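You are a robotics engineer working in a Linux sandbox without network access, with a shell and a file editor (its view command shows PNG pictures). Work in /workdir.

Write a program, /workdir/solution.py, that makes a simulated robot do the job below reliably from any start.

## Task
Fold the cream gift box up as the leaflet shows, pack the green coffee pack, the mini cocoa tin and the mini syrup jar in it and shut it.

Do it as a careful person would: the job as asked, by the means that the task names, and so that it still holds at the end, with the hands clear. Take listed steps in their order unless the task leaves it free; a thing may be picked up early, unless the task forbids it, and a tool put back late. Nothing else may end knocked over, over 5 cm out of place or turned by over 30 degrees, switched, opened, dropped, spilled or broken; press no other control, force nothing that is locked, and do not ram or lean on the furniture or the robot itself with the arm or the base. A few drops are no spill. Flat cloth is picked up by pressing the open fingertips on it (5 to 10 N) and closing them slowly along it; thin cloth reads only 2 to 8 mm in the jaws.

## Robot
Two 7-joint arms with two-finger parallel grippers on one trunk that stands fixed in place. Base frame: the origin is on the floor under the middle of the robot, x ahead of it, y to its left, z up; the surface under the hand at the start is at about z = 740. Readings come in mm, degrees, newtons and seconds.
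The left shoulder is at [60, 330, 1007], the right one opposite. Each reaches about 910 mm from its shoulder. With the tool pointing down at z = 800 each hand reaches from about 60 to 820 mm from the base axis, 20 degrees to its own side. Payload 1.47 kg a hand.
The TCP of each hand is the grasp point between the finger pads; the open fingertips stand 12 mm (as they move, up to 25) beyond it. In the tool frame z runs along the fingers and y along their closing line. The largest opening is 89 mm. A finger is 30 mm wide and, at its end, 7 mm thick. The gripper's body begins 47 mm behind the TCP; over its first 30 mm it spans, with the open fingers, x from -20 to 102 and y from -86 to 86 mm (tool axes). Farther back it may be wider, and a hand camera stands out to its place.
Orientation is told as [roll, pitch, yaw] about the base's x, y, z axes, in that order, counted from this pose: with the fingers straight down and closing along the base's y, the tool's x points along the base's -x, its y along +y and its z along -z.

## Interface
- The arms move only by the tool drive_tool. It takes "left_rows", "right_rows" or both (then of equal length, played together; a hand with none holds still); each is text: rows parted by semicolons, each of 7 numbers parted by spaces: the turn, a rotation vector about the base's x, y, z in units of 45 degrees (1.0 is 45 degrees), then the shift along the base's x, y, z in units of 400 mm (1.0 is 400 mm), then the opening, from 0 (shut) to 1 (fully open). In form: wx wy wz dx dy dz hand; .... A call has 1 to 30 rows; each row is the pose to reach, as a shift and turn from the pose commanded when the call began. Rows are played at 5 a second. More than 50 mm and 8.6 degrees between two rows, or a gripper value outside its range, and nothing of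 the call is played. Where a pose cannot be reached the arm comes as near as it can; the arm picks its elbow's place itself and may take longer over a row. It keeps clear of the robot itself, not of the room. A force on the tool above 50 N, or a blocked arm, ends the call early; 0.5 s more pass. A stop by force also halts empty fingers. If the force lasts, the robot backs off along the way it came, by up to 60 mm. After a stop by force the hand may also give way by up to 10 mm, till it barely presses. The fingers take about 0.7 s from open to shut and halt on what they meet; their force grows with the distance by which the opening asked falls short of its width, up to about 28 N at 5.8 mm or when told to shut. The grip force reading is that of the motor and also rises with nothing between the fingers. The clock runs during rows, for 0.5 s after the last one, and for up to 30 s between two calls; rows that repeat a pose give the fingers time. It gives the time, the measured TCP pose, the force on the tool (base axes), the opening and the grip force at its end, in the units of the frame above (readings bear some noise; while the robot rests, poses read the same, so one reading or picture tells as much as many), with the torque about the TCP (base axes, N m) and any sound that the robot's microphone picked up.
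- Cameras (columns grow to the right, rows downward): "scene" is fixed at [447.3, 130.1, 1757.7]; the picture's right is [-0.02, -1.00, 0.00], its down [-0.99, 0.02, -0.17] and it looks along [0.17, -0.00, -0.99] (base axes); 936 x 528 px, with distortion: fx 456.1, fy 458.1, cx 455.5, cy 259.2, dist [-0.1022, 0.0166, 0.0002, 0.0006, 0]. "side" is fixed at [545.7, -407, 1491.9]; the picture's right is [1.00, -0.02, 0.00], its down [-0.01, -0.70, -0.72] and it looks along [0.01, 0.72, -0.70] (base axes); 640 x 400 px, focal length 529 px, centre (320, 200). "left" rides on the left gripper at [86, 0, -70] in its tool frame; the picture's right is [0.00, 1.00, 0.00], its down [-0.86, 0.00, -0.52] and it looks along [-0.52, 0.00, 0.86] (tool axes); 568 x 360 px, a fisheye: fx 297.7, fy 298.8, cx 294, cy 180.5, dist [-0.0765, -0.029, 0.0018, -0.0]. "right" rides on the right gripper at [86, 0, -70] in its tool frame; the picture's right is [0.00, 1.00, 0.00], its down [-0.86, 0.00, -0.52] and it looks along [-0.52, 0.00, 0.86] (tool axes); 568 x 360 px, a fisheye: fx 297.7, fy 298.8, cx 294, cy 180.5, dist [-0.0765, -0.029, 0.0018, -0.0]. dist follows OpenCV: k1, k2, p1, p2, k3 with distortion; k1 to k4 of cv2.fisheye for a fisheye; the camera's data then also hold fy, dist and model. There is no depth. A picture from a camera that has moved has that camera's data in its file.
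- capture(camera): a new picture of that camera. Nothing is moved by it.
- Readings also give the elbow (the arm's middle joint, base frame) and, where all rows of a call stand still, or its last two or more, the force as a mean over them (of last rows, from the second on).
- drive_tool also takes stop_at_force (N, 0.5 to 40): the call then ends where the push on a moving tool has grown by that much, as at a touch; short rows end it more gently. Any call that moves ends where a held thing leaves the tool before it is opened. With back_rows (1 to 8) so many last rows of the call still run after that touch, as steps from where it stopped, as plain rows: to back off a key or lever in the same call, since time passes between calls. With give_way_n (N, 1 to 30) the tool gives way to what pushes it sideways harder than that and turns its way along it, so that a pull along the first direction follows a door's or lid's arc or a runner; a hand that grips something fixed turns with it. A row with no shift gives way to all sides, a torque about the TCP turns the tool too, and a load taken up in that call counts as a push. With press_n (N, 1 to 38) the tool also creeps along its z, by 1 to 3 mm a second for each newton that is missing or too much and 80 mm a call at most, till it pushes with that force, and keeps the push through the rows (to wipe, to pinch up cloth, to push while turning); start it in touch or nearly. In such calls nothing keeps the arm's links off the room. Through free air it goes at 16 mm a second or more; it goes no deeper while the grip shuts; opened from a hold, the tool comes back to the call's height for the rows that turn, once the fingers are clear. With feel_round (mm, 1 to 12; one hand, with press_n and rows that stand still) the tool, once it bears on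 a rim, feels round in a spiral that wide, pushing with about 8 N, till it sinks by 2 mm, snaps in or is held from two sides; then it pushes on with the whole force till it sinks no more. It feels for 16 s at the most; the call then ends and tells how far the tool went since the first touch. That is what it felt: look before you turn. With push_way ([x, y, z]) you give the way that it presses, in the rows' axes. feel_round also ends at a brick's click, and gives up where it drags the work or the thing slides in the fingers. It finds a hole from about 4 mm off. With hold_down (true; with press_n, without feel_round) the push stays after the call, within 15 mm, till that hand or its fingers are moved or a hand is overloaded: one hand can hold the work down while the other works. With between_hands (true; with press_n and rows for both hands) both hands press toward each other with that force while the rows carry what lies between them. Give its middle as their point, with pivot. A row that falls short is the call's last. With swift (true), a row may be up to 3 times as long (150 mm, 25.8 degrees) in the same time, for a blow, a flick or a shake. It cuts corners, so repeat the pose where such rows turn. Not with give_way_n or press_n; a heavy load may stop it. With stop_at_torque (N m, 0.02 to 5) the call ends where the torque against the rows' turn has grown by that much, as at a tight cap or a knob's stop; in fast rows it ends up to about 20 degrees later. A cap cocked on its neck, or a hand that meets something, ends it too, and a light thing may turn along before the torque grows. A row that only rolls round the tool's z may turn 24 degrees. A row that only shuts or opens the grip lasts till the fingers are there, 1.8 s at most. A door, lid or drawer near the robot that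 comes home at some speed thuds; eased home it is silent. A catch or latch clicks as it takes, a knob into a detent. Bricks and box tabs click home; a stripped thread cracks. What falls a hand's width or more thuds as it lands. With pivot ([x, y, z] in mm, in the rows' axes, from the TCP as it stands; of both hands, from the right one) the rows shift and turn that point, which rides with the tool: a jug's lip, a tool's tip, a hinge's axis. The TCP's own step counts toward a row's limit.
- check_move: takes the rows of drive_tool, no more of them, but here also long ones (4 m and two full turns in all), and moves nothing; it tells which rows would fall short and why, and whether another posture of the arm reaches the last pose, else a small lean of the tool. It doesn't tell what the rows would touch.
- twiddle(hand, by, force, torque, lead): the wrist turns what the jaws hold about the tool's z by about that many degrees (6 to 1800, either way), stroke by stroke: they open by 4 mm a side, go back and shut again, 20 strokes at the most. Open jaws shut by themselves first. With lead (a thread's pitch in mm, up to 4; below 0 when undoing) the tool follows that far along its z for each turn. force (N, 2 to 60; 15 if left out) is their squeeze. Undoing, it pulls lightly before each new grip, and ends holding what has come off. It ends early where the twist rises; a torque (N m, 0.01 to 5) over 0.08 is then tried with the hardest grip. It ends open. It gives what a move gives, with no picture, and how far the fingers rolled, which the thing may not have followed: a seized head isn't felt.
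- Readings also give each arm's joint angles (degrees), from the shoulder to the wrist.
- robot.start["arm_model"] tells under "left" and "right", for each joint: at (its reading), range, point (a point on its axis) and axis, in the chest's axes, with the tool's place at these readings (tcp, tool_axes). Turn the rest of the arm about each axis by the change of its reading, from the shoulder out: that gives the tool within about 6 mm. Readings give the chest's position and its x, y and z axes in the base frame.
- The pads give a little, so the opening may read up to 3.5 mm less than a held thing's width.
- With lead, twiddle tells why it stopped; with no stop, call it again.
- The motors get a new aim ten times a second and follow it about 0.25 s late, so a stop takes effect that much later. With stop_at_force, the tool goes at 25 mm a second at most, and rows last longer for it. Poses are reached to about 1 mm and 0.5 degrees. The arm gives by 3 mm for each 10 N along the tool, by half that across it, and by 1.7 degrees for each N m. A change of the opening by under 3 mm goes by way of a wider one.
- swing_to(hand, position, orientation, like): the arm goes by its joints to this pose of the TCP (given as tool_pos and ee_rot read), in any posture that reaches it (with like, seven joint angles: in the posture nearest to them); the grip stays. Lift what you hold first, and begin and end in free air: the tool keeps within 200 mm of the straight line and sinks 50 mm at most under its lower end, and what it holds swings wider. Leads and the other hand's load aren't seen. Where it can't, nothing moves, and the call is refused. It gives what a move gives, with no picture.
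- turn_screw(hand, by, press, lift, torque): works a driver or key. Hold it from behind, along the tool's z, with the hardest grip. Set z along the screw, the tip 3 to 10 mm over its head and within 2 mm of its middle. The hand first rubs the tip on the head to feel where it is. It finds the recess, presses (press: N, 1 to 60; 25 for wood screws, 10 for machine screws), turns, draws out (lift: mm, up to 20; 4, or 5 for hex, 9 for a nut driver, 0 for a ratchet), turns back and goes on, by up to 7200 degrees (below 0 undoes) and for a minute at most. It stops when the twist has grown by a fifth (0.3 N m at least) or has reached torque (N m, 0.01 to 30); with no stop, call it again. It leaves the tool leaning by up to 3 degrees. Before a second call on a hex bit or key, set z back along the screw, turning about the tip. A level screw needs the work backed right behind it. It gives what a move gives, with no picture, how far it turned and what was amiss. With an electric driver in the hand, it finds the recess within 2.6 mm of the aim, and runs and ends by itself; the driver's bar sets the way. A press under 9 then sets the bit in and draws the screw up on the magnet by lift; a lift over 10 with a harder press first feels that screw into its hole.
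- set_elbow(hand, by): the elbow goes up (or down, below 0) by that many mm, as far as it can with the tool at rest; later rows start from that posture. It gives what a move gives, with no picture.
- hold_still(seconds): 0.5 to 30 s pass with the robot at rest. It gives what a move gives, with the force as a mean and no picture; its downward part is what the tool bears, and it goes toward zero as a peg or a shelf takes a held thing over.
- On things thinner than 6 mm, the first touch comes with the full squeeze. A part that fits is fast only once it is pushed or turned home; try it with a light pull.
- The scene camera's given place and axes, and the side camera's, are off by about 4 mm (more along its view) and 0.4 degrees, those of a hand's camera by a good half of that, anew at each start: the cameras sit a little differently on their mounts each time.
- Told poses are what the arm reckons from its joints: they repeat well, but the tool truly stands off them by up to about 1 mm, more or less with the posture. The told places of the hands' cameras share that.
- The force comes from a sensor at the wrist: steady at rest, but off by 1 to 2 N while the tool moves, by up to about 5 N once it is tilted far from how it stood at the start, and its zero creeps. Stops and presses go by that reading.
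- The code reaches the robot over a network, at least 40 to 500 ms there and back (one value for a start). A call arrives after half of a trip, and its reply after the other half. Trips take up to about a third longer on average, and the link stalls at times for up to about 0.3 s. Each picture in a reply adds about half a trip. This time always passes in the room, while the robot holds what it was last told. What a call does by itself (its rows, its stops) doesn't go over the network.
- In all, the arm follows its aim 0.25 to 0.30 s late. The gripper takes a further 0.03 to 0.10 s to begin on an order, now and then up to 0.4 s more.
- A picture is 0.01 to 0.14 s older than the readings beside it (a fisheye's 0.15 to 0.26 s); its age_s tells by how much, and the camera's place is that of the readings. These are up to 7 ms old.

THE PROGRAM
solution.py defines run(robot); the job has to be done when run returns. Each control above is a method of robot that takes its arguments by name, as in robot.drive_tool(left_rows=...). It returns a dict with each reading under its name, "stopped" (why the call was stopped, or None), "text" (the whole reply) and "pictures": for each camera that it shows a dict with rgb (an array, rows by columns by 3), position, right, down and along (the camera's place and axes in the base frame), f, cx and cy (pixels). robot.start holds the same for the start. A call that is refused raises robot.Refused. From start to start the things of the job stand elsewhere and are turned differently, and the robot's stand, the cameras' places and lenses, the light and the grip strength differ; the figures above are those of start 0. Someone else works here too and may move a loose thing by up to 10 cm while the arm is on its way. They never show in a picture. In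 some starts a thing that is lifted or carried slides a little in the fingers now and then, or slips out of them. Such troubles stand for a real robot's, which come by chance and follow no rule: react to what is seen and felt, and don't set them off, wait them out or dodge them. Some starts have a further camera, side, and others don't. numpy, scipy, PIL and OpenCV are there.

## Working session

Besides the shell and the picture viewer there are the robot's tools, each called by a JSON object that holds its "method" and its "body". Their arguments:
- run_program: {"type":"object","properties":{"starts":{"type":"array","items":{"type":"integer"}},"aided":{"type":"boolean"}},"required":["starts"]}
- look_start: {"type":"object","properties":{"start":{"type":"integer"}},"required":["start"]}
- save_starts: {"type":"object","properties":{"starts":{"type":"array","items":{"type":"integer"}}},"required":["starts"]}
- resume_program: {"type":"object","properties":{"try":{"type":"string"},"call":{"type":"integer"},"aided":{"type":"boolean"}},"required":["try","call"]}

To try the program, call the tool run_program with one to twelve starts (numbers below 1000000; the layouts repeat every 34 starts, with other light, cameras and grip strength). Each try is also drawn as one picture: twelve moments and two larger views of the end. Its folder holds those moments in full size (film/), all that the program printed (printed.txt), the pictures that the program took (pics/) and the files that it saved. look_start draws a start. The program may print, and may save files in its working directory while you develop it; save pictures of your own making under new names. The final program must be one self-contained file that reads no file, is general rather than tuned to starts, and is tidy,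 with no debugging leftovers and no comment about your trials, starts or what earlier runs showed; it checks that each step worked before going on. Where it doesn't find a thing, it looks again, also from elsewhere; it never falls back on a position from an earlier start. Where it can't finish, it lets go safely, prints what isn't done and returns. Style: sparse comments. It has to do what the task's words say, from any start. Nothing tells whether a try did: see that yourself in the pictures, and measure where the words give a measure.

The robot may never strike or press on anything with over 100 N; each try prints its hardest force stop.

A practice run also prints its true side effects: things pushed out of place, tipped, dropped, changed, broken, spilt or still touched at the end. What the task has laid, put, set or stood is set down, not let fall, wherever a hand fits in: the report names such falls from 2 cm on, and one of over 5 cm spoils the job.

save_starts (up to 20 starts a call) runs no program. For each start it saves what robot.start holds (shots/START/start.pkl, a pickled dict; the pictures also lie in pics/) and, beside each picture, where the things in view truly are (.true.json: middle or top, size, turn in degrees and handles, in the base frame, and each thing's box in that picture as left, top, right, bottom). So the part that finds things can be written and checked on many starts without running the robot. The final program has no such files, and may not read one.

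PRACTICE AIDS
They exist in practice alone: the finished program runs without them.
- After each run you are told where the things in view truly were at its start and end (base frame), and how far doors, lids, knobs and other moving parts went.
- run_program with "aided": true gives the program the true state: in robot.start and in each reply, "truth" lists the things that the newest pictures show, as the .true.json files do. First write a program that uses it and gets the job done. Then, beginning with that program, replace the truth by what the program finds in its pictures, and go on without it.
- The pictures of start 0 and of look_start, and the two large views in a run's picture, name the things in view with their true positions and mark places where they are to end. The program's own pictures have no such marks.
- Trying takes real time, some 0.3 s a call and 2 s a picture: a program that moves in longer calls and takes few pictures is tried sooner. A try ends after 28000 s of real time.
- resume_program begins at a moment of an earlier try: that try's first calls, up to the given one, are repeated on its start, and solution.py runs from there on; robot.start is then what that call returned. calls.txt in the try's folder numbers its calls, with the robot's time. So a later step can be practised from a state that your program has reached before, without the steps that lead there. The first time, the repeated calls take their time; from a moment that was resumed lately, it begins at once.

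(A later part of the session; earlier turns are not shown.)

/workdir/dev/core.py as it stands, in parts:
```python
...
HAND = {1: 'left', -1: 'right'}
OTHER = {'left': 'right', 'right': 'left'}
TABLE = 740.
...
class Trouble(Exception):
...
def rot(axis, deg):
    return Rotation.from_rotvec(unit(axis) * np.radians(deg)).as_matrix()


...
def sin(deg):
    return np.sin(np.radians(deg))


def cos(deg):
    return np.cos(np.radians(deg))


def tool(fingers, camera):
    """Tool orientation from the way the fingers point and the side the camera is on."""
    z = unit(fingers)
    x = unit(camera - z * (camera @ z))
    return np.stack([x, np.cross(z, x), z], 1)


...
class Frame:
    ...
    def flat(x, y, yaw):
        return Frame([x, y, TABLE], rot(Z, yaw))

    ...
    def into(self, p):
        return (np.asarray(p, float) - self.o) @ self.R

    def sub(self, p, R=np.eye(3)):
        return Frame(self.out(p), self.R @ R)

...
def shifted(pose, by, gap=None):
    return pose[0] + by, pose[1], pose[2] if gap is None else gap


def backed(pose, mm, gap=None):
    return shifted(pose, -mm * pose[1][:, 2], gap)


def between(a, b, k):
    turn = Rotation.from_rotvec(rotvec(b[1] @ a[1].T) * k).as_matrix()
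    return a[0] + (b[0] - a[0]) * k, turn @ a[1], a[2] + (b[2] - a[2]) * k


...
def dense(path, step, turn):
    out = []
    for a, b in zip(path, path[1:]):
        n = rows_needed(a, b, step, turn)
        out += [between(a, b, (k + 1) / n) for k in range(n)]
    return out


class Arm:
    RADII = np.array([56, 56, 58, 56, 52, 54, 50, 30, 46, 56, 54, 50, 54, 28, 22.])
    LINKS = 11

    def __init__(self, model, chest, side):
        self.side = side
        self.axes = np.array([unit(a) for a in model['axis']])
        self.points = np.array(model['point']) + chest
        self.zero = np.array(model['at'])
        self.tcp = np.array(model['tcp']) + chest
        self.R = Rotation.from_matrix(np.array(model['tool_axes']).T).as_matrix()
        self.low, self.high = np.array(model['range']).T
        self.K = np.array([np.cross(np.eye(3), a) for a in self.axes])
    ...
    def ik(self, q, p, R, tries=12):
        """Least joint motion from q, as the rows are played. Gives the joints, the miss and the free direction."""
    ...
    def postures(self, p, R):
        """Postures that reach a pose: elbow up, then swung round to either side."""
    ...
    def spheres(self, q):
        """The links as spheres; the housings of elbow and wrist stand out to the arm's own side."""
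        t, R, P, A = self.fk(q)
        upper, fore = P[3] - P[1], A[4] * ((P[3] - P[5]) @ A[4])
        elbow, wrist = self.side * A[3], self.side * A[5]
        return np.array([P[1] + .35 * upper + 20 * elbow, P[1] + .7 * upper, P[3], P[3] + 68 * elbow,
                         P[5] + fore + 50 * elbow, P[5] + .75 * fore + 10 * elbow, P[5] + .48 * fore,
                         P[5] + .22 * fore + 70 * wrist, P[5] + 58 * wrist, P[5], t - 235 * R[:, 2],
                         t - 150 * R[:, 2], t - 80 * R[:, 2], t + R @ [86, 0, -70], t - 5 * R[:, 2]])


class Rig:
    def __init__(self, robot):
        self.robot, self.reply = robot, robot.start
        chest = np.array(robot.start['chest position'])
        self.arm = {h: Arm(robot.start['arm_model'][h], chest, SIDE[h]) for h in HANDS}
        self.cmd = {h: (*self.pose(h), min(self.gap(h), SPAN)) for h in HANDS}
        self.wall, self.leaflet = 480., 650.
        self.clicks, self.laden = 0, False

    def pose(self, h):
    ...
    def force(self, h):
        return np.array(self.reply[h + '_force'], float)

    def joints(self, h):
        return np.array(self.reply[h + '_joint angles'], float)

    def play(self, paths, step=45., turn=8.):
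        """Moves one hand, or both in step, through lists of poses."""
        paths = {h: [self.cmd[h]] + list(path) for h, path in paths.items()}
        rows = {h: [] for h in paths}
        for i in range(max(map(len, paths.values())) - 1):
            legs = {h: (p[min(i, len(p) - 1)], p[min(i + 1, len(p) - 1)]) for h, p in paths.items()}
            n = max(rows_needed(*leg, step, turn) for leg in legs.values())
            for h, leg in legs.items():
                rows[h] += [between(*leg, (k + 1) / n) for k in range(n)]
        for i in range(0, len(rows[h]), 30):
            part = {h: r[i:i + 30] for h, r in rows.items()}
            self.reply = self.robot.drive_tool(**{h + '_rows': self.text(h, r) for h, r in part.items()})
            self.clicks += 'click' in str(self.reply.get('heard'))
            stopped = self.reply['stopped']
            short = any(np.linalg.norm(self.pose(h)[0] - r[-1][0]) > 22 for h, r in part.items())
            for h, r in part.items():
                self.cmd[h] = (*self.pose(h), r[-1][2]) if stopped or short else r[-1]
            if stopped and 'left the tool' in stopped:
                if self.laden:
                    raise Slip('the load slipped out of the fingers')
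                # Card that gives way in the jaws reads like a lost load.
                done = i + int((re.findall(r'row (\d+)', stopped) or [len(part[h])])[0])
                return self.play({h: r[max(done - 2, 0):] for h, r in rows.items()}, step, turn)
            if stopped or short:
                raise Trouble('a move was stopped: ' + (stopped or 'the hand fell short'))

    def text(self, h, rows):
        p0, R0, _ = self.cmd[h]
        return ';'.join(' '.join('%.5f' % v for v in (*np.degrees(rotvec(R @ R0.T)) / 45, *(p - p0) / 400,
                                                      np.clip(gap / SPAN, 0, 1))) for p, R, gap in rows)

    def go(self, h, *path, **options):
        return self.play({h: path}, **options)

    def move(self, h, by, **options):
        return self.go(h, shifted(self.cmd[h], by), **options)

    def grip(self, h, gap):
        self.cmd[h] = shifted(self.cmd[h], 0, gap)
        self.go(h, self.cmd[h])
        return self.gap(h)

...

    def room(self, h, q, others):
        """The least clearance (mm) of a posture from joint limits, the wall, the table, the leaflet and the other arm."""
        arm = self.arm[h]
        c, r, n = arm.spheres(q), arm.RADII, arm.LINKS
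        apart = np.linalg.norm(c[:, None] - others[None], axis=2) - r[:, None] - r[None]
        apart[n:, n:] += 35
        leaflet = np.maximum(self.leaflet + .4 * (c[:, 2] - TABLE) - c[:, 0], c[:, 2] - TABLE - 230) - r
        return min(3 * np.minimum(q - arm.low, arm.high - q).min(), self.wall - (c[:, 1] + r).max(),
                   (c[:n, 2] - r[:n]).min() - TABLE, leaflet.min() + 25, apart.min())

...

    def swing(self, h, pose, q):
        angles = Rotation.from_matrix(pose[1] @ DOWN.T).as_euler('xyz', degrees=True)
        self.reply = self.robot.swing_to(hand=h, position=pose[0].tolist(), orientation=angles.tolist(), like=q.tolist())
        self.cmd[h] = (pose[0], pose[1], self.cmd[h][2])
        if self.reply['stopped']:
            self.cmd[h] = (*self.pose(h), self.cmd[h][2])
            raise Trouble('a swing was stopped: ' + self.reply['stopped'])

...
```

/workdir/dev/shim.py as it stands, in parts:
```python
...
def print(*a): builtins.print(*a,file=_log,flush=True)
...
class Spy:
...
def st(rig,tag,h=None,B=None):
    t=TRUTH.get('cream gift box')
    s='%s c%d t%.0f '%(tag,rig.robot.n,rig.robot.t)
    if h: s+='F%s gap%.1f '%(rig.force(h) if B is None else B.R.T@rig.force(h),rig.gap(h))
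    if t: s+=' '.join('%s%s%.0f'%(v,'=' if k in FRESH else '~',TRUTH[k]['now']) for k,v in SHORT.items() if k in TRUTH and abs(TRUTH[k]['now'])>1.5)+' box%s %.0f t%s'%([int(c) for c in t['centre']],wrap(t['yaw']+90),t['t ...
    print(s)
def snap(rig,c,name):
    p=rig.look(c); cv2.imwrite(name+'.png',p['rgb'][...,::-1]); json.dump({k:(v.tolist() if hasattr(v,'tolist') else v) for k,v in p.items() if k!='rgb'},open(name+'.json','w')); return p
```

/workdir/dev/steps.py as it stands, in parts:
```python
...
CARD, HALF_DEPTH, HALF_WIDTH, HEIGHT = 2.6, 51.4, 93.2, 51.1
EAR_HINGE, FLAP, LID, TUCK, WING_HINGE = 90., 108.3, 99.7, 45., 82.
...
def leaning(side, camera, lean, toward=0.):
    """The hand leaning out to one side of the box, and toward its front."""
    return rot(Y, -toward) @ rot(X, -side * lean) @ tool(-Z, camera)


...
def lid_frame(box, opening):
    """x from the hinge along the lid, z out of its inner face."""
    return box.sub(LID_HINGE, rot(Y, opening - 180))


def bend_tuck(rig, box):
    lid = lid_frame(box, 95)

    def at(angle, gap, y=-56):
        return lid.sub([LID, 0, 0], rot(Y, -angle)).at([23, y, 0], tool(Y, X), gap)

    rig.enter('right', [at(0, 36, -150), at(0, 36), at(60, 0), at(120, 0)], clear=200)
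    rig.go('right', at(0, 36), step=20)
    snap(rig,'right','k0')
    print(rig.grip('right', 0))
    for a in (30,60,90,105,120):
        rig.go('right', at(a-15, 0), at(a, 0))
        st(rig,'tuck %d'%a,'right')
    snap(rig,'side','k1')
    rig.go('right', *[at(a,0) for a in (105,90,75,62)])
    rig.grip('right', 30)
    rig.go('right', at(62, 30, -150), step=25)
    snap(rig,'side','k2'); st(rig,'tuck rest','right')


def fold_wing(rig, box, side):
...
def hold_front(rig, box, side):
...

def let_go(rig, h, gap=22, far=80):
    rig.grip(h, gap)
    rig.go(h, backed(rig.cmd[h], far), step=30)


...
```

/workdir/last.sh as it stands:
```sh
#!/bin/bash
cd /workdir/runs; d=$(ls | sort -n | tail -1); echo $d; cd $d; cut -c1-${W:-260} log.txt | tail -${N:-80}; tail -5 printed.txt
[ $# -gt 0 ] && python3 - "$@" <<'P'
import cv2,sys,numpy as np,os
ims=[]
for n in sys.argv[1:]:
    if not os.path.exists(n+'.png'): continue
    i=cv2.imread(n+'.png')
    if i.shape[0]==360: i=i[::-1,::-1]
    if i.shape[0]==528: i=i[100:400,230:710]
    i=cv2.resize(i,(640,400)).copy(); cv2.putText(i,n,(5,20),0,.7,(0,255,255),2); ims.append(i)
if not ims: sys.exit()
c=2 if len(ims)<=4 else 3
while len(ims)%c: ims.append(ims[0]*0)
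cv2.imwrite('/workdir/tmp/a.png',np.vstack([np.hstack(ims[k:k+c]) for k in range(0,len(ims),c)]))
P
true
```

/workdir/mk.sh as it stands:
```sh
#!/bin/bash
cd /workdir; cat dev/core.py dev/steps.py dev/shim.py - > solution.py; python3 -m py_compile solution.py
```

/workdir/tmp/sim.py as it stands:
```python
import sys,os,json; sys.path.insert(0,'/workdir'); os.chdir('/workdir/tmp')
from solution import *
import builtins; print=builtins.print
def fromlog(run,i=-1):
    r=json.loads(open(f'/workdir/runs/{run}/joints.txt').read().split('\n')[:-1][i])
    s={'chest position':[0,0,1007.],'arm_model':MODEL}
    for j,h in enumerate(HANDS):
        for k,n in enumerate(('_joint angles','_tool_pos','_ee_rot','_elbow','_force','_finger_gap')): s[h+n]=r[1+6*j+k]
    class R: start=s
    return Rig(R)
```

```bash
cd /workdir; python3 - <<'E'
s=open('dev/core.py').read()
s=s.replace("RADII = np.array([56, 56, 58, 56, 52, 54, 50, 30, 46, 56, 54, 50, 54, 28, 22.])","RADII = np.array([56, 56, 58, 56, 52, 54, 50, 30, 46, 56, 54, 50, 50, 28, 24, 24, 24.])")
s=s.replace("t - 150 * R[:, 2], t - 80 * R[:, 2], t + R @ [86, 0, -70], t - 5 * R[:, 2]])","*(t + self.HAND @ R.T)])")
s=s.replace("    LINKS = 11\n","    LINKS = 11\n    HAND = np.array([[0, 0, -150], [-5, 0, -90], [86, 0, -70], [0, 40, -50], [0, -40, -50], [0, 0, 2.]])\n")
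old=s[s.index("    def room(self"):s.index("    def swing(self")]
new='''    def room(self, h, q, transit=False):
        """The least clearance (mm) of a posture from joint limits, the room and the other arm; in transit, the work too."""
        arm = self.arm[h]
        c, r, n = arm.spheres(q), arm.RADII, arm.LINKS
        apart = np.linalg.norm(c[:, None] - self.others[None], axis=2) - r[:, None] - r[None]
        apart[n:, n:] += 15 if transit else 40
        leaflet = np.maximum(self.leaflet + .4 * (c[:, 2] - TABLE) - c[:, 0], c[:, 2] - TABLE - 260) - r
        gaps = [3 * np.minimum(q - arm.low, arm.high - q), self.wall - c[:, 1] - r, c[:n, 2] - r[:n] - TABLE,
                leaflet + 25, apart]
        if transit:
            gaps.append(c[:, 2] - r - TABLE - 25)
            for frame, low, high in self.solids:
                p = frame.into(c)
                gaps.append(np.linalg.norm(p - np.clip(p, low, high), axis=1) - r + 10 - 15 * (np.abs(p - np.clip(p, low, high)).sum(1) == 0))
        return min(g.min() for g in gaps)

    def rehearse(self, h, q, path, transit=False, floor=-499):
        """The least clearance along a path of poses played from a posture, and the posture at its end."""
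        least = np.inf
        for pose in dense(path, 45, 15):
            q, miss, _ = self.arm[h].ik(q, *pose[:2])
            least = min(least, self.room(h, q, transit) if miss < 2 else -500)
            if least < floor:
                break
        return least, q

    def high(self, h, pose):
        """A pose of the same orientation above everything on the table, on the hand's own side."""
        wrist = pose[0] - 200 * pose[1][:, 2]
        wrist[0] = np.clip(wrist[0], 280, 430)
        wrist[1] = np.clip(wrist[1], 170, min(330, self.wall - 190)) if h == 'left' else np.clip(wrist[1], -380, -170)
        p = wrist + 200 * pose[1][:, 2]
        p[2] = max(p[2], TABLE + 260)
        return p, pose[1], pose[2]

    def plan(self, h, path):
        """The best way to the first pose of a path, for the whole path: its score, its clearance and its legs."""
        self.others = self.arm[OTHER[h]].spheres(self.joints(OTHER[h]))
        now, plans = self.cmd[h], []

        def note(least, cost, *legs):
            plans.append((min(least, 40) - cost, least, legs))

        def best():
            return max(plans, key=lambda plan: plan[0])

        for cost, clear in enumerate((110, 180, 260)):
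            over = [raised(now, clear), raised(path[0], clear)]
            a, q = self.rehearse(h, self.joints(h), [now, over[0]])
            b, q = self.rehearse(h, q, over, True)
            note(min(a, b, self.rehearse(h, q, over[1:] + path)[0]), 2 * cost, over + path[:1], None, [])
            if best()[0] > 24:
                return best()
        exits = []
        for way in ([raised(now, 180)], [raised(now, 270)], [raised(now, 180), self.high(h, now)]):
            a, q = self.rehearse(h, self.joints(h), [now, way[0]])
            b, q = self.rehearse(h, q, way, True)
            exits.append((min(a, b), q, way))
        for way in ([raised(path[0], 180)], [raised(path[0], 270)], [self.high(h, path[0]), raised(path[0], 180)]):
            for end in self.arm[h].postures(*way[0][:2]):
                b, q = self.rehearse(h, end, way[:1] + way, True, best()[0] + 5)
                if b > best()[0] + 5:
                    b = min(b, self.rehearse(h, q, way[-1:] + path, False, best()[0] + 5)[0])
                for a, q, out in exits:
                    cost = 5 + .06 * np.abs(end - q)[:6].max() + len(way) + len(out)
                    if min(a, b, 40) - cost > best()[0]:
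                        swung = min(self.room(h, q + k * (end - q), True) for k in np.linspace(.1, .9, 9))
                        note(min(a, b, swung), cost, out, (way[0], end), way[1:] + path[:1])
        return best()

    def enter(self, h, *paths):
        """Brings the hand to the first pose of whichever path suits the arm best, and gives that path's number."""
        plans = []
        for path in paths:
            plans.append(self.plan(h, path))
            if plans[-1][1] > 24:
                break
        k = int(np.argmax([plan[0] for plan in plans]))
        _, least, (out, swing, back) = plans[k]
        print('   enter',h,k,round(least))
        if least < 0:
            raise Trouble('the %s arm has no room for its next move' % h)
        self.go(h, *out)
        if swing:
            self.swing(h, *swing)
            self.go(h, *back)
        return k

'''
s=s.replace(old,new)
s=s.replace("def between(a, b, k):","def raised(pose, height):\n    return shifted(pose, Z * max(0, TABLE + height - pose[0][2]))\n\n\ndef between(a, b, k):",1)
s=s.replace("        self.clicks, self.laden = 0, False\n","        self.clicks, self.laden, self.solids, self.others = 0, False, [], None\n")
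s=s.replace('''        for i in range(0, len(rows[h]), 30):
            part''','''        if not rows[h]:
            return
        for i in range(0, len(rows[h]), 30):
            part''')
s=s.replace('''            self.reply = self.robot.drive_tool(''','''            for h, r in part.items():
                self.guard(h, r)
            self.reply = self.robot.drive_tool(''')
s=s.replace('''    def text(self, h, rows):''','''    def guard(self, h, rows):
        q, arm = self.joints(h), self.arm[h]
        for pose in rows:
            q = arm.ik(q, *pose[:2])[0]
            if (arm.spheres(q)[:, 1] + arm.RADII).max() > self.wall + 6:
                raise Trouble('the %s arm would meet the wall' % h)

    def text(self, h, rows):''')
open('dev/core.py','w').write(s)
import re
s=open('dev/steps.py').read()
s=re.sub(r", clear=\d+\)",")",s)
s+='''

def standing(box):
    """The room that the box takes up with its lid open."""
    return [(box, np.array([-60, -97, 0]), np.array([60, 97, 56])), (box, np.array([20, -125, 50]), np.array([75, 125, 200]))]
'''
open('dev/steps.py','w').write(s)
E
./mk.sh <<'E'
def run(robot):
    rig=Rig(Spy(robot)); rig.wall,rig.leaflet=499,800
    B=Frame.flat(463,-15,0); rig.solids=standing(B)
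    t=time.time()
    hold_front(rig,B,1)
    bend_tuck(rig,B)
    fold_wing(rig,B,-1)
E
```

```text
(no output)
```

{"method": "resume_program", "body": {"try": "036_start0", "call": 283, "aided": true}}

```text
start 0: the program crashed; ended at 413 s after 6 calls; force stops 0; side effects: gift front is still touched; picture: runs/037_start0/film.png
truly, at the start (base frame, mm): cream gift box middle [500.0, 100.0, 741.0], turned -89.0 degrees; green coffee pack middle [675.0, 408.0, 756.0], turned -120.0 degrees; cream gift box inside top [504.0, 100.0, 743.0], turned -89.0 degrees; mini cocoa tin middle [722.0, 264.0, 758.0], turned 23.0 degrees; mini syrup jar middle [490.0, 388.0, 760.0], turned 74.0 degrees; cream gift box right front ear middle [428.0, -14.0, 741.0], turned to -0.0 degrees (shut 90.0, open 0.0); cream gift box right outer wall middle [503.0, -19.0, 741.0], turned to -0.0 degrees (shut 90.0, open 0.0); cream gift box front wall middle [424.0, 98.0, 741.0], turned to 0.0 degrees (shut 90.0, open 0.0); cream gift box right wall top middle [504.0, -48.0, 741.0], turned to -0.0 degrees (shut 90.0, open 0.0); cream gift box right inner wall middle [505.0, -76.0, 741.0], turned to 0.0 degrees (shut 90.0, open 0.0); cream gift box right back ear middle [579.0, -10.0, 741.0], turned to 0.0 degrees (shut 90.0, open 0.0); cream gift box back wall middle [577.0, 102.0, 741.0], turned to -0.0 degrees (shut 90.0, open 0.0); cream gift box left front ear middle [422.0, 210.0, 741.0], turned to -0.0 degrees (shut 90.0, open 0.0); cream gift box left outer wall middle [497.0, 219.0, 741.0], turned to -0.0 degrees (shut 90.0, open 0.0); cream gift box right lid wing middle [656.0, 3.0, 741.0], turned to 0.0 degrees (shut 90.0, open 0.0); cream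 gift box lid middle [653.0, 104.0, 741.0], turned to -0.0 degrees (shut 90.0, open 0.0)
truly, at the end (base frame, mm): cream gift box middle [466.0, -16.0, 741.0], turned -90.0 degrees; green coffee pack middle [469.0, 37.0, 759.0], turned 92.0 degrees; cream gift box inside top [470.0, -16.0, 743.0], turned -90.0 degrees; mini cocoa tin middle [487.0, -24.0, 761.0], turned -22.0 degrees; mini syrup jar middle [453.0, -64.0, 763.0], turned -61.0 degrees; cream gift box front wall middle [412.0, -16.0, 767.0], turned to 83.8 degrees (shut 90.0, open 0.0); cream gift box left front ear middle [434.0, 74.0, 768.0], turned to 89.4 degrees (shut 90.0, open 0.0); cream gift box left wall top middle [466.0, 75.0, 793.0], turned to 89.1 degrees (shut 90.0, open 0.0); cream gift box left inner wall middle [466.0, 71.0, 768.0], turned to 90.1 degrees (shut 90.0, open 0.0); cream gift box left outer wall middle [466.0, 78.0, 767.0], turned to 89.4 degrees (shut 90.0, open 0.0); cream gift box left back ear middle [497.0, 75.0, 767.0], turned to 89.4 degrees (shut 90.0, open 0.0); cream gift box back wall middle [520.0, -16.0, 767.0], turned to 85.3 degrees (shut 90.0, open 0.0); cream gift box right front ear middle [435.0, -106.0, 768.0], turned to 89.4 degrees (shut 90.0, open 0.0); cream gift box lid middle [526.0, -16.0, 842.0], turned to -0.0 degrees (shut 90.0, open 0.0); cream gift box right inner wall middle [467.0, -102.0, 768.0], turned to 91.5 degrees (shut 90.0, open 0.0); cream gift box right wall top middle [467.0, -106.0, 793.0], turned to 87.7 degrees (shut 90.0, open 0.0)
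truly, parts that move: cream gift box right front ear turns from 90 (shut) to 0 (open) degrees: -0 at the start, -0 to 89.4 on the way, 89.4 at the end; cream gift box right outer wall turns from 90 (shut) to 0 (open) degrees: -0 at the start, -0 to 89.4 on the way, 89.4 at the end; cream gift box front wall turns from 90 (shut) to 0 (open) degrees: 0 at the start, 0 to 83.8 on the way, 83.8 at the end; cream gift box right wall top turns from 90 (shut) to 0 (open) degrees: -0 at the start, -0 to 87.7 on the way, 87.7 at the end; cream gift box right inner wall turns from 90 (shut) to 0 (open) degrees: 0 at the start, 0 to 91.5 on the way, 91.5 at the end; cream gift box right back ear turns from 90 (shut) to 0 (open) degrees: 0 at the start, 0 to 0 on the way, 0 at the end; cream gift box back wall turns from 90 (shut) to 0 (open) degrees: -0 at the start, -0 to 85.3 on the way, 85.3 at the end; cream gift box left front ear turns from 90 (shut) to 0 (open) degrees: -0 at the start, -0 to 89.4 on the way, 89.4 at the end
Traceback (most recent call last):
  File "solution.py", line 766, in run
    bend_tuck(rig,B)
    ~~~~~~~~~^^^^^^^
  File "solution.py", line 649, in bend_tuck
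    rig.enter('right', [at(0, 36, -150), at(0, 36), at(60, 0), at(120, 0)])
    ~~~~~~~~~^^^^^^^^^^^^^^^^^^^^^^^^^^^^^^^^^^^^^^^^^^^^^^^^^^^^^^^^^^^^^^
  File "solution.py", line 371, in enter
    raise Trouble('the %s arm has no room for its next move' % h)
<run_path>.Trouble: the right arm has no room for its next move
```

```bash
cd /workdir; ./last.sh k0 k1 k2 rightw2 rightw8 rightw9 rightw10 | sed -E 's/ [LR](fe|be|o|t|i)[=~][0-9]+//g'
```

```text
037_start0
   enter left 0 68
   swing left [-40. -25.  74. 115.  22.  69. 116.] [-40. -24.  75. 115.  22.  69. 116.] 408.6
held 3.2
held c6 t413 F[-2.8  2.7 10.9] gap2.9 F=84 B=85 box[466, -16, 741] 0 t0
   enter right 0 -75
    rig.enter('right', [at(0, 36, -150), at(0, 36), at(60, 0), at(120, 0)])
    ~~~~~~~~~^^^^^^^^^^^^^^^^^^^^^^^^^^^^^^^^^^^^^^^^^^^^^^^^^^^^^^^^^^^^^^
  File "solution.py", line 371, in enter
    raise Trouble('the %s arm has no room for its next move' % h)
<run_path>.Trouble: the right arm has no room for its next move
```

View /workdir/tmp/a.png

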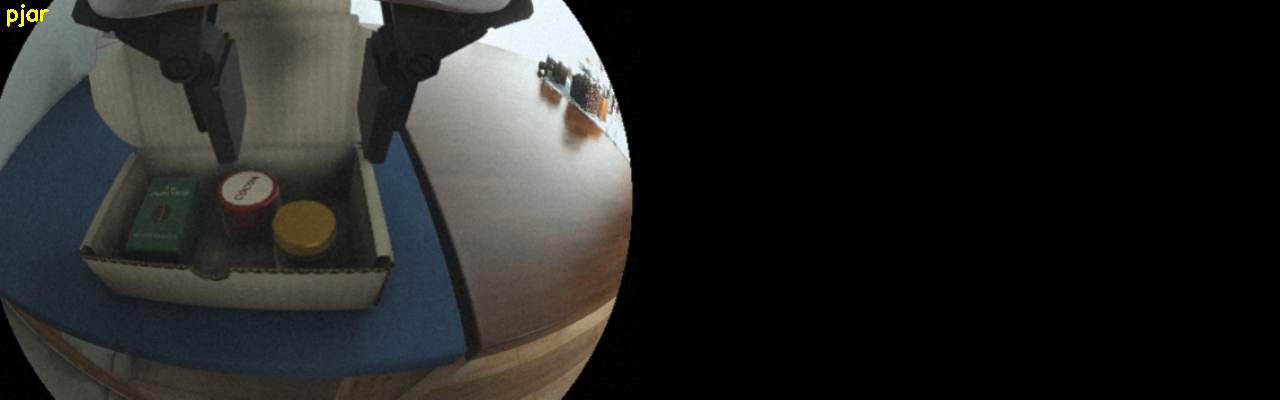

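```bash
cd /workdir; cat >> tmp/sim.py <<'E'
def survey(rig,h,path,verbose=True):
    rig.others=rig.arm[OTHER[h]].spheres(rig.joints(OTHER[h])); arm=rig.arm[h]; res=[]
    for q0 in arm.postures(*path[0][:2]):
        c,q=rig.rehearse(h,q0,path[:1]+path); res.append(c)
        if verbose: print(round(c),q0.round(),q.round())
    return max(res,default=-999)
E
cat > tmp/t.py <<'E'
from sim import *
rig=fromlog('037_start0',-1); rig.wall=499; rig.leaflet=800; h='right'
B=Frame.flat(463,-15,0); lid=lid_frame(B,95)
for cam in (1,-1):
    def at(angle, gap, y=-56):
        return lid.sub([LID, 0, 0], rot(Y, -angle)).at([23, y, 0], tool(Y, cam*X), gap)
    survey(rig,h,[at(0, 36, -150), at(0, 36), at(60, 0), at(120, 0)]); print()
E
cd tmp; python3 t.py
```

```text
-281 [ -31.   33.   20.  117.   72.   89. -142.] [ -27.   35.   28.  123.   80.   77. -269.]
-284 [ -14.   31.    0.  117.   78.   97. -144.] [  -8.   32.    7.  123.   87.   88. -270.]
-285 [   3.   33.  -19.  117.   84.  106. -145.] [  12.   33.  -15.  123.   93.   97. -270.]
-281 [  19.   38.  -38.  117.   91.  115. -145.] [  32.   38.  -37.  123.  101.  109. -269.]
-265 [  33.   47.  -55.  117.  100.  127. -144.] [  51.   53.  -59.  125.  116.  127. -263.]
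-211 [  42.   60.  -68.  118.  113.  140. -140.] [  64.   78.  -73.  128.  146.  146. -245.]
-271 [ -47.   38.   38.  118.   65.   80. -139.] [ -47.   45.   50.  124.   69.   63. -265.]
-233 [ -61.   47.   54.  119.   55.   69. -134.] [ -63.   67.   68.  127.   46.   43. -253.]
-160 [ -71.   60.   66.  121.   41.   59. -126.] [ -71.   89.   75.  130.   11.   32. -228.]
-98 [ -76.   74.   74.  123.   25.   51. -114.] [ -75.  105.   76.  129.  -18.   33. -208.]
-54 [ -80.   88.   78.  124.    6.   47. -100.] [ -78.  118.   77.  128.  -39.   40. -193.]

88 [-23.  32.  11. 117.  75.  93.  37.] [-18.  33.  18. 123.  83.  82. -89.]
88 [ -6.  32.  -9. 117.  81. 101.  35.] [  1.  32.  -3. 123.  90.  92. -90.]
88 [ 11.  35. -28. 117.  87. 110.  35.] [ 21.  35. -25. 123.  96. 102. -90.]
88 [ 26.  42. -46. 117.  95. 121.  35.] [ 41.  44. -47. 124. 106. 116. -87.]
72 [ 37.  53. -61. 117. 105. 133.  37.] [ 58.  65. -67. 126. 128. 137. -77.]
-22 [ 44.  67. -72. 119. 120. 146.  43.] [ 66.  86. -75. 129. 161. 150. -54.]
88 [-40.  35.  30. 118.  69.  84.  39.] [-38.  40.  39. 124.  75.  71. -88.]
88 [-55.  42.  47. 119.  60.  74.  43.] [-56.  56.  61. 125.  59.  53. -81.]
88 [-67.  54.  61. 120.  48.  64.  50.] [-68.  80.  73. 129.  27.  35. -60.]
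54 [-74.  67.  71. 122.  33.  54.  60.] [-73.  98.  75. 130.  -6.  32. -37.]
16 [-79.  81.  76. 123.  15.  49.  73.] [-77. 112.  76. 129. -30.  36. -19.]
```

```bash
cd /workdir; sed -i 's/    def at(angle, gap, y=-56):/    def at(angle, gap, y=-58):/; s/\.at(\[23, y, 0\], tool(Y, X), gap)/.at([23, y, 0], tool(Y, -X), gap)/' dev/steps.py
./mk.sh <<'E'
def run(robot):
    rig=Rig(Spy(robot)); rig.wall,rig.leaflet=499,800
    rig.cmd['left']=shifted(rig.cmd['left'],0,0)
    B=Frame.flat(466,-16,0); rig.solids=standing(B)
    bend_tuck(rig,B)
    fold_wing(rig,B,-1)
E
```

```text
(no output)
```

{"method": "resume_program", "body": {"try": "037_start0", "call": 289, "aided": true}}

```text
start 0: the program ran to its end; ended at 455 s after 37 calls; force stops 0; side effects: gift front is still touched; picture: runs/038_start0/film.png
truly, at the start (base frame, mm): cream gift box middle [500.0, 100.0, 741.0], turned -89.0 degrees; green coffee pack middle [675.0, 408.0, 756.0], turned -120.0 degrees; cream gift box inside top [504.0, 100.0, 743.0], turned -89.0 degrees; mini cocoa tin middle [722.0, 264.0, 758.0], turned 23.0 degrees; mini syrup jar middle [490.0, 388.0, 760.0], turned 74.0 degrees; cream gift box right front ear middle [428.0, -14.0, 741.0], turned to -0.0 degrees (shut 90.0, open 0.0); cream gift box right outer wall middle [503.0, -19.0, 741.0], turned to -0.0 degrees (shut 90.0, open 0.0); cream gift box front wall middle [424.0, 98.0, 741.0], turned to 0.0 degrees (shut 90.0, open 0.0); cream gift box right wall top middle [504.0, -48.0, 741.0], turned to -0.0 degrees (shut 90.0, open 0.0); cream gift box right inner wall middle [505.0, -76.0, 741.0], turned to 0.0 degrees (shut 90.0, open 0.0); cream gift box right back ear middle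 [579.0, -10.0, 741.0], turned to 0.0 degrees (shut 90.0, open 0.0); cream gift box back wall middle [577.0, 102.0, 741.0], turned to -0.0 degrees (shut 90.0, open 0.0); cream gift box left front ear middle [422.0, 210.0, 741.0], turned to -0.0 degrees (shut 90.0, open 0.0); cream gift box left outer wall middle [497.0, 219.0, 741.0], turned to -0.0 degrees (shut 90.0, open 0.0); cream gift box right lid wing middle [656.0, 3.0, 741.0], turned to 0.0 degrees (shut 90.0, open 0.0); cream gift box lid middle [653.0, 104.0, 741.0], turned to -0.0 degrees (shut 90.0, open 0.0)
truly, at the end (base frame, mm): cream gift box middle [468.0, -13.0, 741.0], turned -89.0 degrees; green coffee pack middle [470.0, 39.0, 759.0], turned 93.0 degrees; cream gift box inside top [472.0, -13.0, 743.0], turned -89.0 degrees; mini cocoa tin middle [489.0, -22.0, 761.0], turned -21.0 degrees; mini syrup jar middle [455.0, -62.0, 763.0], turned -60.0 degrees; cream gift box front wall middle [414.0, -14.0, 767.0], turned to 83.6 degrees (shut 90.0, open 0.0); cream gift box left front ear middle [434.0, 76.0, 768.0], turned to 89.4 degrees (shut 90.0, open 0.0); cream gift box left wall top middle [466.0, 77.0, 793.0], turned to 88.9 degrees (shut 90.0, open 0.0); cream gift box left inner wall middle [466.0, 73.0, 768.0], turned to 90.3 degrees (shut 90.0, open 0.0); cream gift box left outer wall middle [466.0, 80.0, 767.0], turned to 89.4 degrees (shut 90.0, open 0.0); cream gift box right lid wing middle [512.0, -106.0, 844.0], turned to 52.8 degrees (shut 90.0, open 0.0); cream gift box back wall middle [521.0, -12.0, 767.0], turned to 86.3 degrees (shut 90.0, open 0.0); cream gift box right front ear middle [438.0, -104.0, 768.0], turned to 89.4 degrees (shut 90.0, open 0.0); cream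 gift box lid middle [525.0, -12.0, 842.0], turned to 1.5 degrees (shut 90.0, open 0.0); cream gift box right inner wall middle [470.0, -100.0, 768.0], turned to 92.2 degrees (shut 90.0, open 0.0); cream gift box right wall top middle [470.0, -104.0, 793.0], turned to 87.0 degrees (shut 90.0, open 0.0)
truly, parts that move: cream gift box right front ear turns from 90 (shut) to 0 (open) degrees: -0 at the start, -0 to 89.4 on the way, 89.4 at the end; cream gift box right outer wall turns from 90 (shut) to 0 (open) degrees: -0 at the start, -0 to 89.4 on the way, 89.4 at the end; cream gift box front wall turns from 90 (shut) to 0 (open) degrees: 0 at the start, 0 to 83.8 on the way, 83.6 at the end; cream gift box right wall top turns from 90 (shut) to 0 (open) degrees: -0 at the start, -0 to 87.7 on the way, 87 at the end; cream gift box right inner wall turns from 90 (shut) to 0 (open) degrees: 0 at the start, 0 to 92.2 on the way, 92.2 at the end; cream gift box right back ear turns from 90 (shut) to 0 (open) degrees: 0 at the start, 0 to 89.4 on the way, 89.4 at the end; cream gift box back wall turns from 90 (shut) to 0 (open) degrees: -0 at the start, -0 to 90.4 on the way, 86.3 at the end; cream gift box left front ear turns from 90 (shut) to 0 (open) degrees: -0 at the start, -0 to 89.4 on the way, 89.4 at the end
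```

```bash
cd /workdir; ./last.sh k1 k2 rightw2 rightw8 rightw9 rightw10 | sed -E 's/ [LR](fe|be|o|t|i)[=~][0-9]+//g'
```

```text
038_start0
   enter right 0 48
   swing right [-40.  22.  29. 118.  74.  91.  48.] [-39.  22.  28. 118.  74.  92.  48.] 417.2
2.9
tuck 30 c7 t423 F[-2.4 -0.9  2. ] gap3.2 F=84 B=85 tuck=28 box[467, -16, 741] 0 t0
tuck 60 c8 t424 F[-2.  -0.4  3. ] gap3.2 F=84 B=85 tuck=59 box[467, -16, 741] 0 t0
tuck 90 c9 t426 F[-1.4 -0.8  2.4] gap3.2 F=84 B=84 lid=2 tuck=88 box[467, -16, 741] 0 t0
tuck 105 c10 t427 F[-1.7 -0.2  3. ] gap3.2 F=84 B=84 lid=2 tuck=103 box[467, -16, 741] 0 t0
tuck 120 c11 t428 F[-2.8 -0.5  1.1] gap3.2 F=84 B~84 lid=2 tuck=118 Rw=-16 box[467, -16, 741] 0 t0
tuck rest c16 t433 F[-0.8 -0.5  1.2] gap29.9 F=84 B=84 tuck~60 Rw=-3 box[467, -16, 741] 0 t0
   enter right 0 30
wing c18 t439 F[-0.7 -0.8  1. ] gap44.1 F=84 B=84 tuck~60 Rw=-3 box[467, -16, 741] 0 t0
wing c19 t440 F[0.5 0.2 0.9] gap43.5 F=84 B=84 tuck~60 Rw=4 box[467, -16, 742] 0 t0
wing c20 t441 F[ 1.5 -1.   0.9] gap43.5 F=84 B=86 tuck~60 Rw=11 box[467, -16, 742] 0 t0
wing c22 t442 F[ 1.1 -2.1  0.2] gap43.5 F=84 B=90 lid=6 tuck~60 Rw=12 box[467, -16, 742] 0 t0
wing c23 t442 F[ 1.5 -2.5  1. ] gap43.5 F=84 B~90 lid=8 tuck~60 Rw=22 box[467, -16, 742] 0 t0
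wing c24 t443 F[ 0.8 -3.8  2.1] gap44.1 F=84 B~90 lid=7 tuck~60 Rw=38 box[467, -16, 741] 0 t0
wing c25 t444 F[ 0.6 -5.3  2. ] gap44.7 F=84 B~90 lid=6 tuck~60 Rw=50 box[467, -15, 741] 1 t0
wing c26 t445 F[-0.3 -5.8  1.4] gap45.5 F=84 B~90 lid=3 tuck~60 Rw=64 box[468, -14, 741] 1 t0
wing c27 t446 F[-2.  -6.3  2.8] gap46.4 F=84 B~90 tuck~60 Rw=79 box[469, -12, 741] 2 t0
wing shut c29 t447 F[-1.1 -5.5  2.2] gap32.5 F=84 B~90 lid=-3 tuck~60 Rw=94 box[469, -12, 741] 2 t0
wing shut c30 t448 F[-1.6 -5.9  3.8] gap27.5 F=84 B~90 lid=-3 tuck=60 Rw=94 box[469, -12, 741] 2 t0
wing shut c31 t449 F[-1.9 -6.   3.7] gap27.5 F=84 B~90 lid=-3 tuck=60 Rw=95 box[469, -12, 741] 2 t0
wing shut c32 t450 F[-1.4 -5.5  3.4] gap27.5 F=84 B~90 lid=-3 tuck=60 Rw=95 box[469, -12, 741] 2 t0
wing shut c33 t451 F[-1.  -5.3  3.4] gap27.5 F=84 B~90 lid=-3 tuck=60 Rw=95 box[469, -12, 741] 2 t0
wing rest c37 t454 F[-0.5  0.3  0.9] gap44.1 F=84 B=86 tuck~60 Rw=53 box[468, -13, 741] 1 t0
```

View /workdir/tmp/a.png

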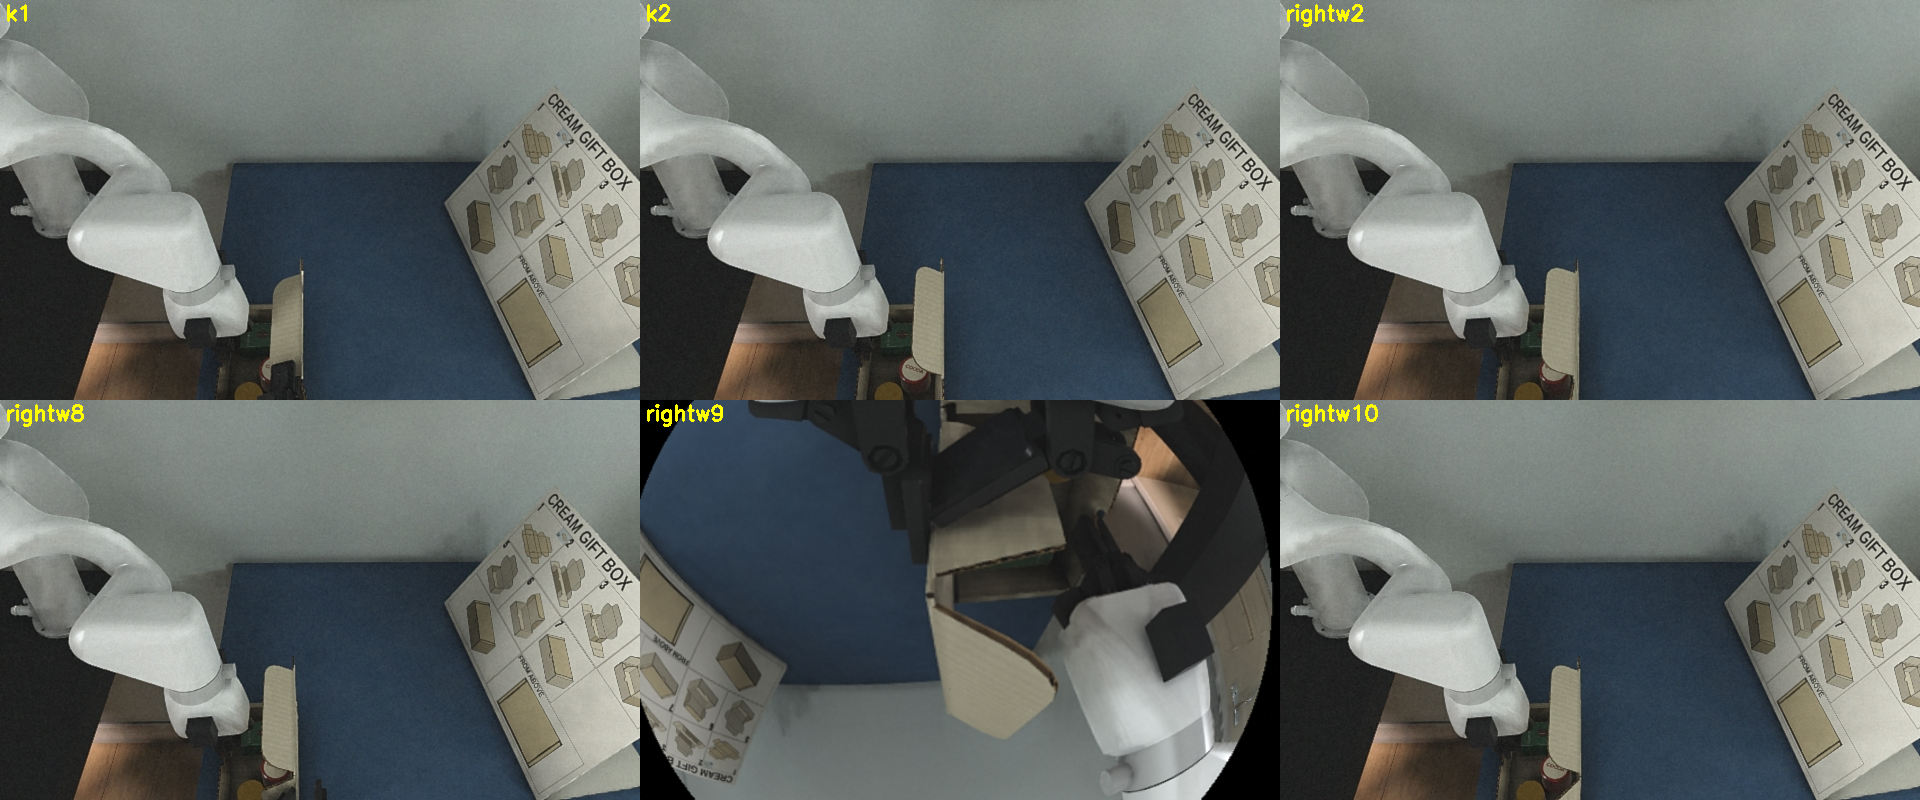

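```bash
cd /workdir
python3 - <<'E'
s=open('dev/steps.py').read()
old=s[s.index("def bend_tuck"):s.index("def let_go")]
new='''def stand_off(R, normal):
    """How far the shut fingers stand out from their tip's middle along a direction."""
    return max(normal @ R @ p for x in (-1, 1) for y in (-1, 1) for p in ([15 * x, 6 * y, 0], [8 * x, 13 * y, -10]))


def tuck_grip(box, side, depth, angle, gap, slant=0.):
    tuck = lid_frame(box, 95).sub([LID, 0, 0], rot(Y, -angle))
    return tuck.at([-depth, -side * 28, 0], rot(Z, side * slant) @ tool(-X, side * Y), gap)


def hold_lid(rig, box, side):
    h = HAND[side]
    astride = tuck_grip(box, side, 12, 0, 36)
    rig.enter(h, [backed(astride, 75), astride] + [tuck_grip(box, side, -8, a, 0, 20) for a in (0, 55, 110)] * (side < 0))
    rig.go(h, astride, step=25)
    print('held', rig.grip(h, 0))
    rig.go(h, backed(rig.cmd[h], -4), step=4)
    st(rig,'held',h)


def fold_wing(rig, box, side):
    h = HAND[side]
    lid = lid_frame(box, 95)

    def at(angle, r=31):
        along, normal = cos(angle) * side * Y + sin(angle) * Z, cos(angle) * Z - sin(angle) * side * Y
        yaw = np.interp(angle, [0, 90, 170], [-15, 0, 25])
        R = tool(-side * Y - np.tan(np.radians(yaw)) * Z - .2 * X, X)
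        return lid.at([58, side * WING_HINGE, 0] + r * along - (stand_off(R, normal) + CARD / 2) * normal, R, 0)

    sweep = [at(a) for a in (-25, 0, 20, 40, 60, 80, 100, 120, 140, 160, 170, 180, 190)]
    rig.enter(h, [backed(sweep[0], 50)] + sweep)
    for k,p in enumerate(sweep):
        rig.go(h, p, step=14); st(rig,'wing %s'%rig.force(OTHER[h]),h)
        if k in (11,): snap(rig,h,h+'w9')
    rig.go(h, *sweep[-2:3:-1], step=20)
    rig.go(h, backed(rig.cmd[h], 60), step=25)
    snap(rig,'side',h+'w10'); st(rig,'wing rest',h)


def bend_tuck(rig, box):
    rig.grip('right', 14)
    rig.go('right', tuck_grip(box, -1, -8, 0, 14, 20), step=12)
    print(rig.grip('right', 0))
    for a in (30,60,90,110):
        rig.go('right', tuck_grip(box, -1, -8, a-15, 0, 20), tuck_grip(box, -1, -8, a, 0, 20))
        st(rig,'tuck %d'%a,'right')
    snap(rig,'side','k1')
    rig.go('right', *[tuck_grip(box, -1, -8, a, 0, 20) for a in (95,80,68,55)])
    let_go(rig,'right',24,60)
    snap(rig,'side','k2'); st(rig,'tuck rest','right')


'''
s=s.replace(old,new)
open('dev/steps.py','w').write(s)
E
./mk.sh <<'E'
def run(robot):
    rig=Rig(Spy(robot)); rig.wall,rig.leaflet=499,800
    B=Frame.flat(463,-15,0); rig.solids=standing(B)
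    hold_lid(rig,B,1); fold_wing(rig,B,-1); let_go(rig,'left',24,75)
    rig.go('left',shifted(rig.cmd['left'],[-30,130,0]))
    hold_lid(rig,B,-1); fold_wing(rig,B,1)
    bend_tuck(rig,B)
E
cat > tmp/t.py <<'E'
from sim import *
rig=fromlog('036_start0',-2); rig.leaflet=1000
rig.reply['left_joint angles']=[-66.9, -62.7, 32.0, 135.4, 28.8, 101.7, 135.3]
for x in (400,470,540):
  for y in (-50,30,120):
    B=Frame.flat(x,y,0); rig.wall=y+515
    print(x,y,[round(survey(rig,'right',[tuck_grip(B,-1,12,0,0)]+[tuck_grip(B,-1,-8,a,0,sl) for a in (0,55,110)],0)) for sl in (0,20,30)], tuck_grip(B,-1,-8,110,0,20)[0]-247*tuck_grip(B,-1,-8,110,0,20)[1][:,2])
E
cd tmp; python3 t.py
```

```text
400 -50 [-48, -12, 1] [ 211.1 -114.6  823.6]
400 30 [-42, -30, -49] [211.1 -34.6 823.6]
400 120 [-44, -44, -18] [211.1  55.4 823.6]
470 -50 [-47, -8, -31] [ 281.1 -114.6  823.6]
470 30 [-67, -22, -22] [281.1 -34.6 823.6]
470 120 [-52, -43, -24] [281.1  55.4 823.6]
540 -50 [-47, -13, -32] [ 351.1 -114.6  823.6]
540 30 [-60, -27, -32] [351.1 -34.6 823.6]
540 120 [-999, -999, -999] [351.1  55.4 823.6]
```

```bash
cd /workdir; cat > tmp/t.py <<'E'
from sim import *
rig=fromlog('036_start0',-2); rig.leaflet=1000
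rig.reply['left_joint angles']=[-66.9, -62.7, 32.0, 135.4, 28.8, 101.7, 135.3]
B=Frame.flat(470,-15,0); rig.wall=500
survey(rig,'right',[tuck_grip(B,-1,12,0,0)]+[tuck_grip(B,-1,-8,a,0,20) for a in (0,55,110)])
print()
survey(rig,'right',[tuck_grip(B,-1,-8,a,0,20) for a in (110,55,0)])
for x,y in((540,120),(540,30),(500,120),(470,120)):
    B=Frame.flat(x,y,0); rig.wall=y+515
    print(x,y,[round(survey(rig,'right',[tuck_grip(B,-1,12,0,0,sl)],0)) for sl in (0,15,30)])
E
cd tmp; python3 t.py
```

```text
-27 [ 48.  30. -17.  88.  12.  68. 118.] [ 95.  82. -46. 126.  55. -76. 127.]
-41 [ 63.  34. -37.  87.  23.  71. 111.] [ 69.  66. -23. 122.  41. -96. 105.]
-46 [ 74.  41. -55.  86.  36.  76. 104.] [  50.   63.   -3.  120.   29. -105.   88.]
-137 [ 81.  52. -71.  85.  51.  84.  97.] [140. 137. -76. 122. 221.   2.   1.]
-76 [ 84.  66. -87.  83.  66.  95.  92.] [142. 143. -74. 118. 198.  -1.  30.]
-88 [  83.   79. -101.   82.   80.  107.   88.] [144. 147. -69. 117. 177.  -2.  57.]
-10 [ 33.  29.   3.  88.   2.  68. 124.] [111. 102. -57. 130.  61. -56. 144.]
-33 [ 17.  31.  22.  88.  -9.  68. 131.] [131. 129. -63. 137.  51. -31. 176.]
-256 [  3.  35.  42.  87. -21.  70. 138.] [  46.   32.    3.  142. -153.   99.  260.]
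-232 [ -7.  44.  59.  86. -34.  75. 146.] [  14.   37.   31.  143. -167.  105.  246.]
-183 [-13.  56.  75.  85. -49.  83. 153.] [  -4.   46.   44.  143. -179.  107.  233.]

-194 [  33.   33.   14.  142. -158.  102. -105.] [ -11.   27.   46.  102.    1.   52. -239.]
5 [  52.   32.   -3.  141. -151.   97.  -97.] [  37.   69.  -57.   31. -108.  -93.  -76.]
11 [  71.   34.  -20.  140. -144.   92.  -90.] [  36.   68.  -48.   29. -116.  -91.  -74.]
18 [  89.   40.  -36.  139. -138.   85.  -83.] [  33.   67.  -34.   27. -129.  -89.  -71.]
16 [ 105.   51.  -49.  138. -131.   74.  -74.] [  30.   69.  -26.   21. -136.  -90.  -68.]
-21 [ 117.   66.  -60.  136. -125.   61.  -65.] [  28.   70.   -8.   17. -152.  -89.  -64.]
-165 [  15.   37.   30.  143. -167.  105. -114.] [ -22.   34.   60.  102.  -12.   53. -230.]
-128 [  -2.   45.   43.  143. -178.  107. -125.] [ -30.   48.   75.  101.  -32.   58. -218.]
-401 [ -16.   57.   52.  143.  169.  106. -138.] [ -32.   64.   88.   99.  309.   69. -207.]
-348 [ -27.   72.   57.  142.  156.  100. -152.] [ -30.   82.  101.   97.  291.   83. -200.]
-298 [ -37.   88.   61.  140.  144.   91. -165.] [ -24.  100.  117.   96.  274.  100. -197.]
540 120 [-999, 149, 211]
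540 30 [163, 214, 242]
500 120 [-999, 188, 220]
470 120 [154, 187, 214]
```

```bash
cd /workdir; python3 - <<'E'
s=open('dev/steps.py').read()
old=s[s.index("def tuck_grip"):s.index("def fold_wing")]
new='''def tuck_frame(box, angle):
    return lid_frame(box, 95).sub([LID, 0, 0], rot(Y, -angle))


def hold_tuck(rig, box, side):
    h = HAND[side]
    astride = tuck_frame(box, 58).at([9, -side * 40, 0], tool(-X, side * Y), 32)
    rig.enter(h, [backed(astride, 60), astride])
    rig.go(h, astride, step=25)
    print('held', rig.grip(h, 0))
    rig.move(h, -3 * Z)
    st(rig,'held',h)


def hold_side(rig, box, side):
    h = HAND[side]
    astride = box.at([-12, side * EAR_HINGE, 38], leaning(side, -X, 0, 16), 24)
    rig.enter(h, [backed(astride, 50), astride])
    rig.go(h, astride, step=25)
    print('held', rig.grip(h, 0))
    rig.move(h, -3 * Z)
    st(rig,'held',h)


'''
s=s.replace(old,new)
old=s[s.index("def bend_tuck"):s.index("def let_go")]
new='''def bend_tuck(rig, box):
    def at(angle, gap, y=-58):
        return tuck_frame(box, angle).at([24, y, 0], tool(Y, -X), gap)

    rig.enter('right', [at(0, 36, -150), at(0, 36), at(60, 0), at(114, 0)])
    rig.go('right', at(0, 36), step=20)
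    print(rig.grip('right', 0))
    rig.go('right', *[at(a, 0) for a in (15, 30, 45, 60, 75, 90, 102, 114)])
    st(rig,'tuck','right')
    rig.go('right', *[at(a, 0) for a in (100, 85, 70, 58)])
    let_go(rig, 'right', 30, 95)
    st(rig,'tuck rest','right')


'''
s=s.replace(old,new)
open('dev/steps.py','w').write(s)
E
./mk.sh <<'E'
def run(robot):
    rig=Rig(Spy(robot)); rig.wall,rig.leaflet=499,800
    B=Frame.flat(463,-15,0); rig.solids=standing(B)
    hold_side(rig,B,1); bend_tuck(rig,B); let_go(rig,'left',24,50)
    hold_tuck(rig,B,1); fold_wing(rig,B,-1); let_go(rig,'left',24,60)
    rig.go('left',shifted(rig.cmd['left'],[0,230,0]))
    hold_tuck(rig,B,-1); fold_wing(rig,B,1)
    let_go(rig,'right',24,60)
E
```

```text
(no output)
```

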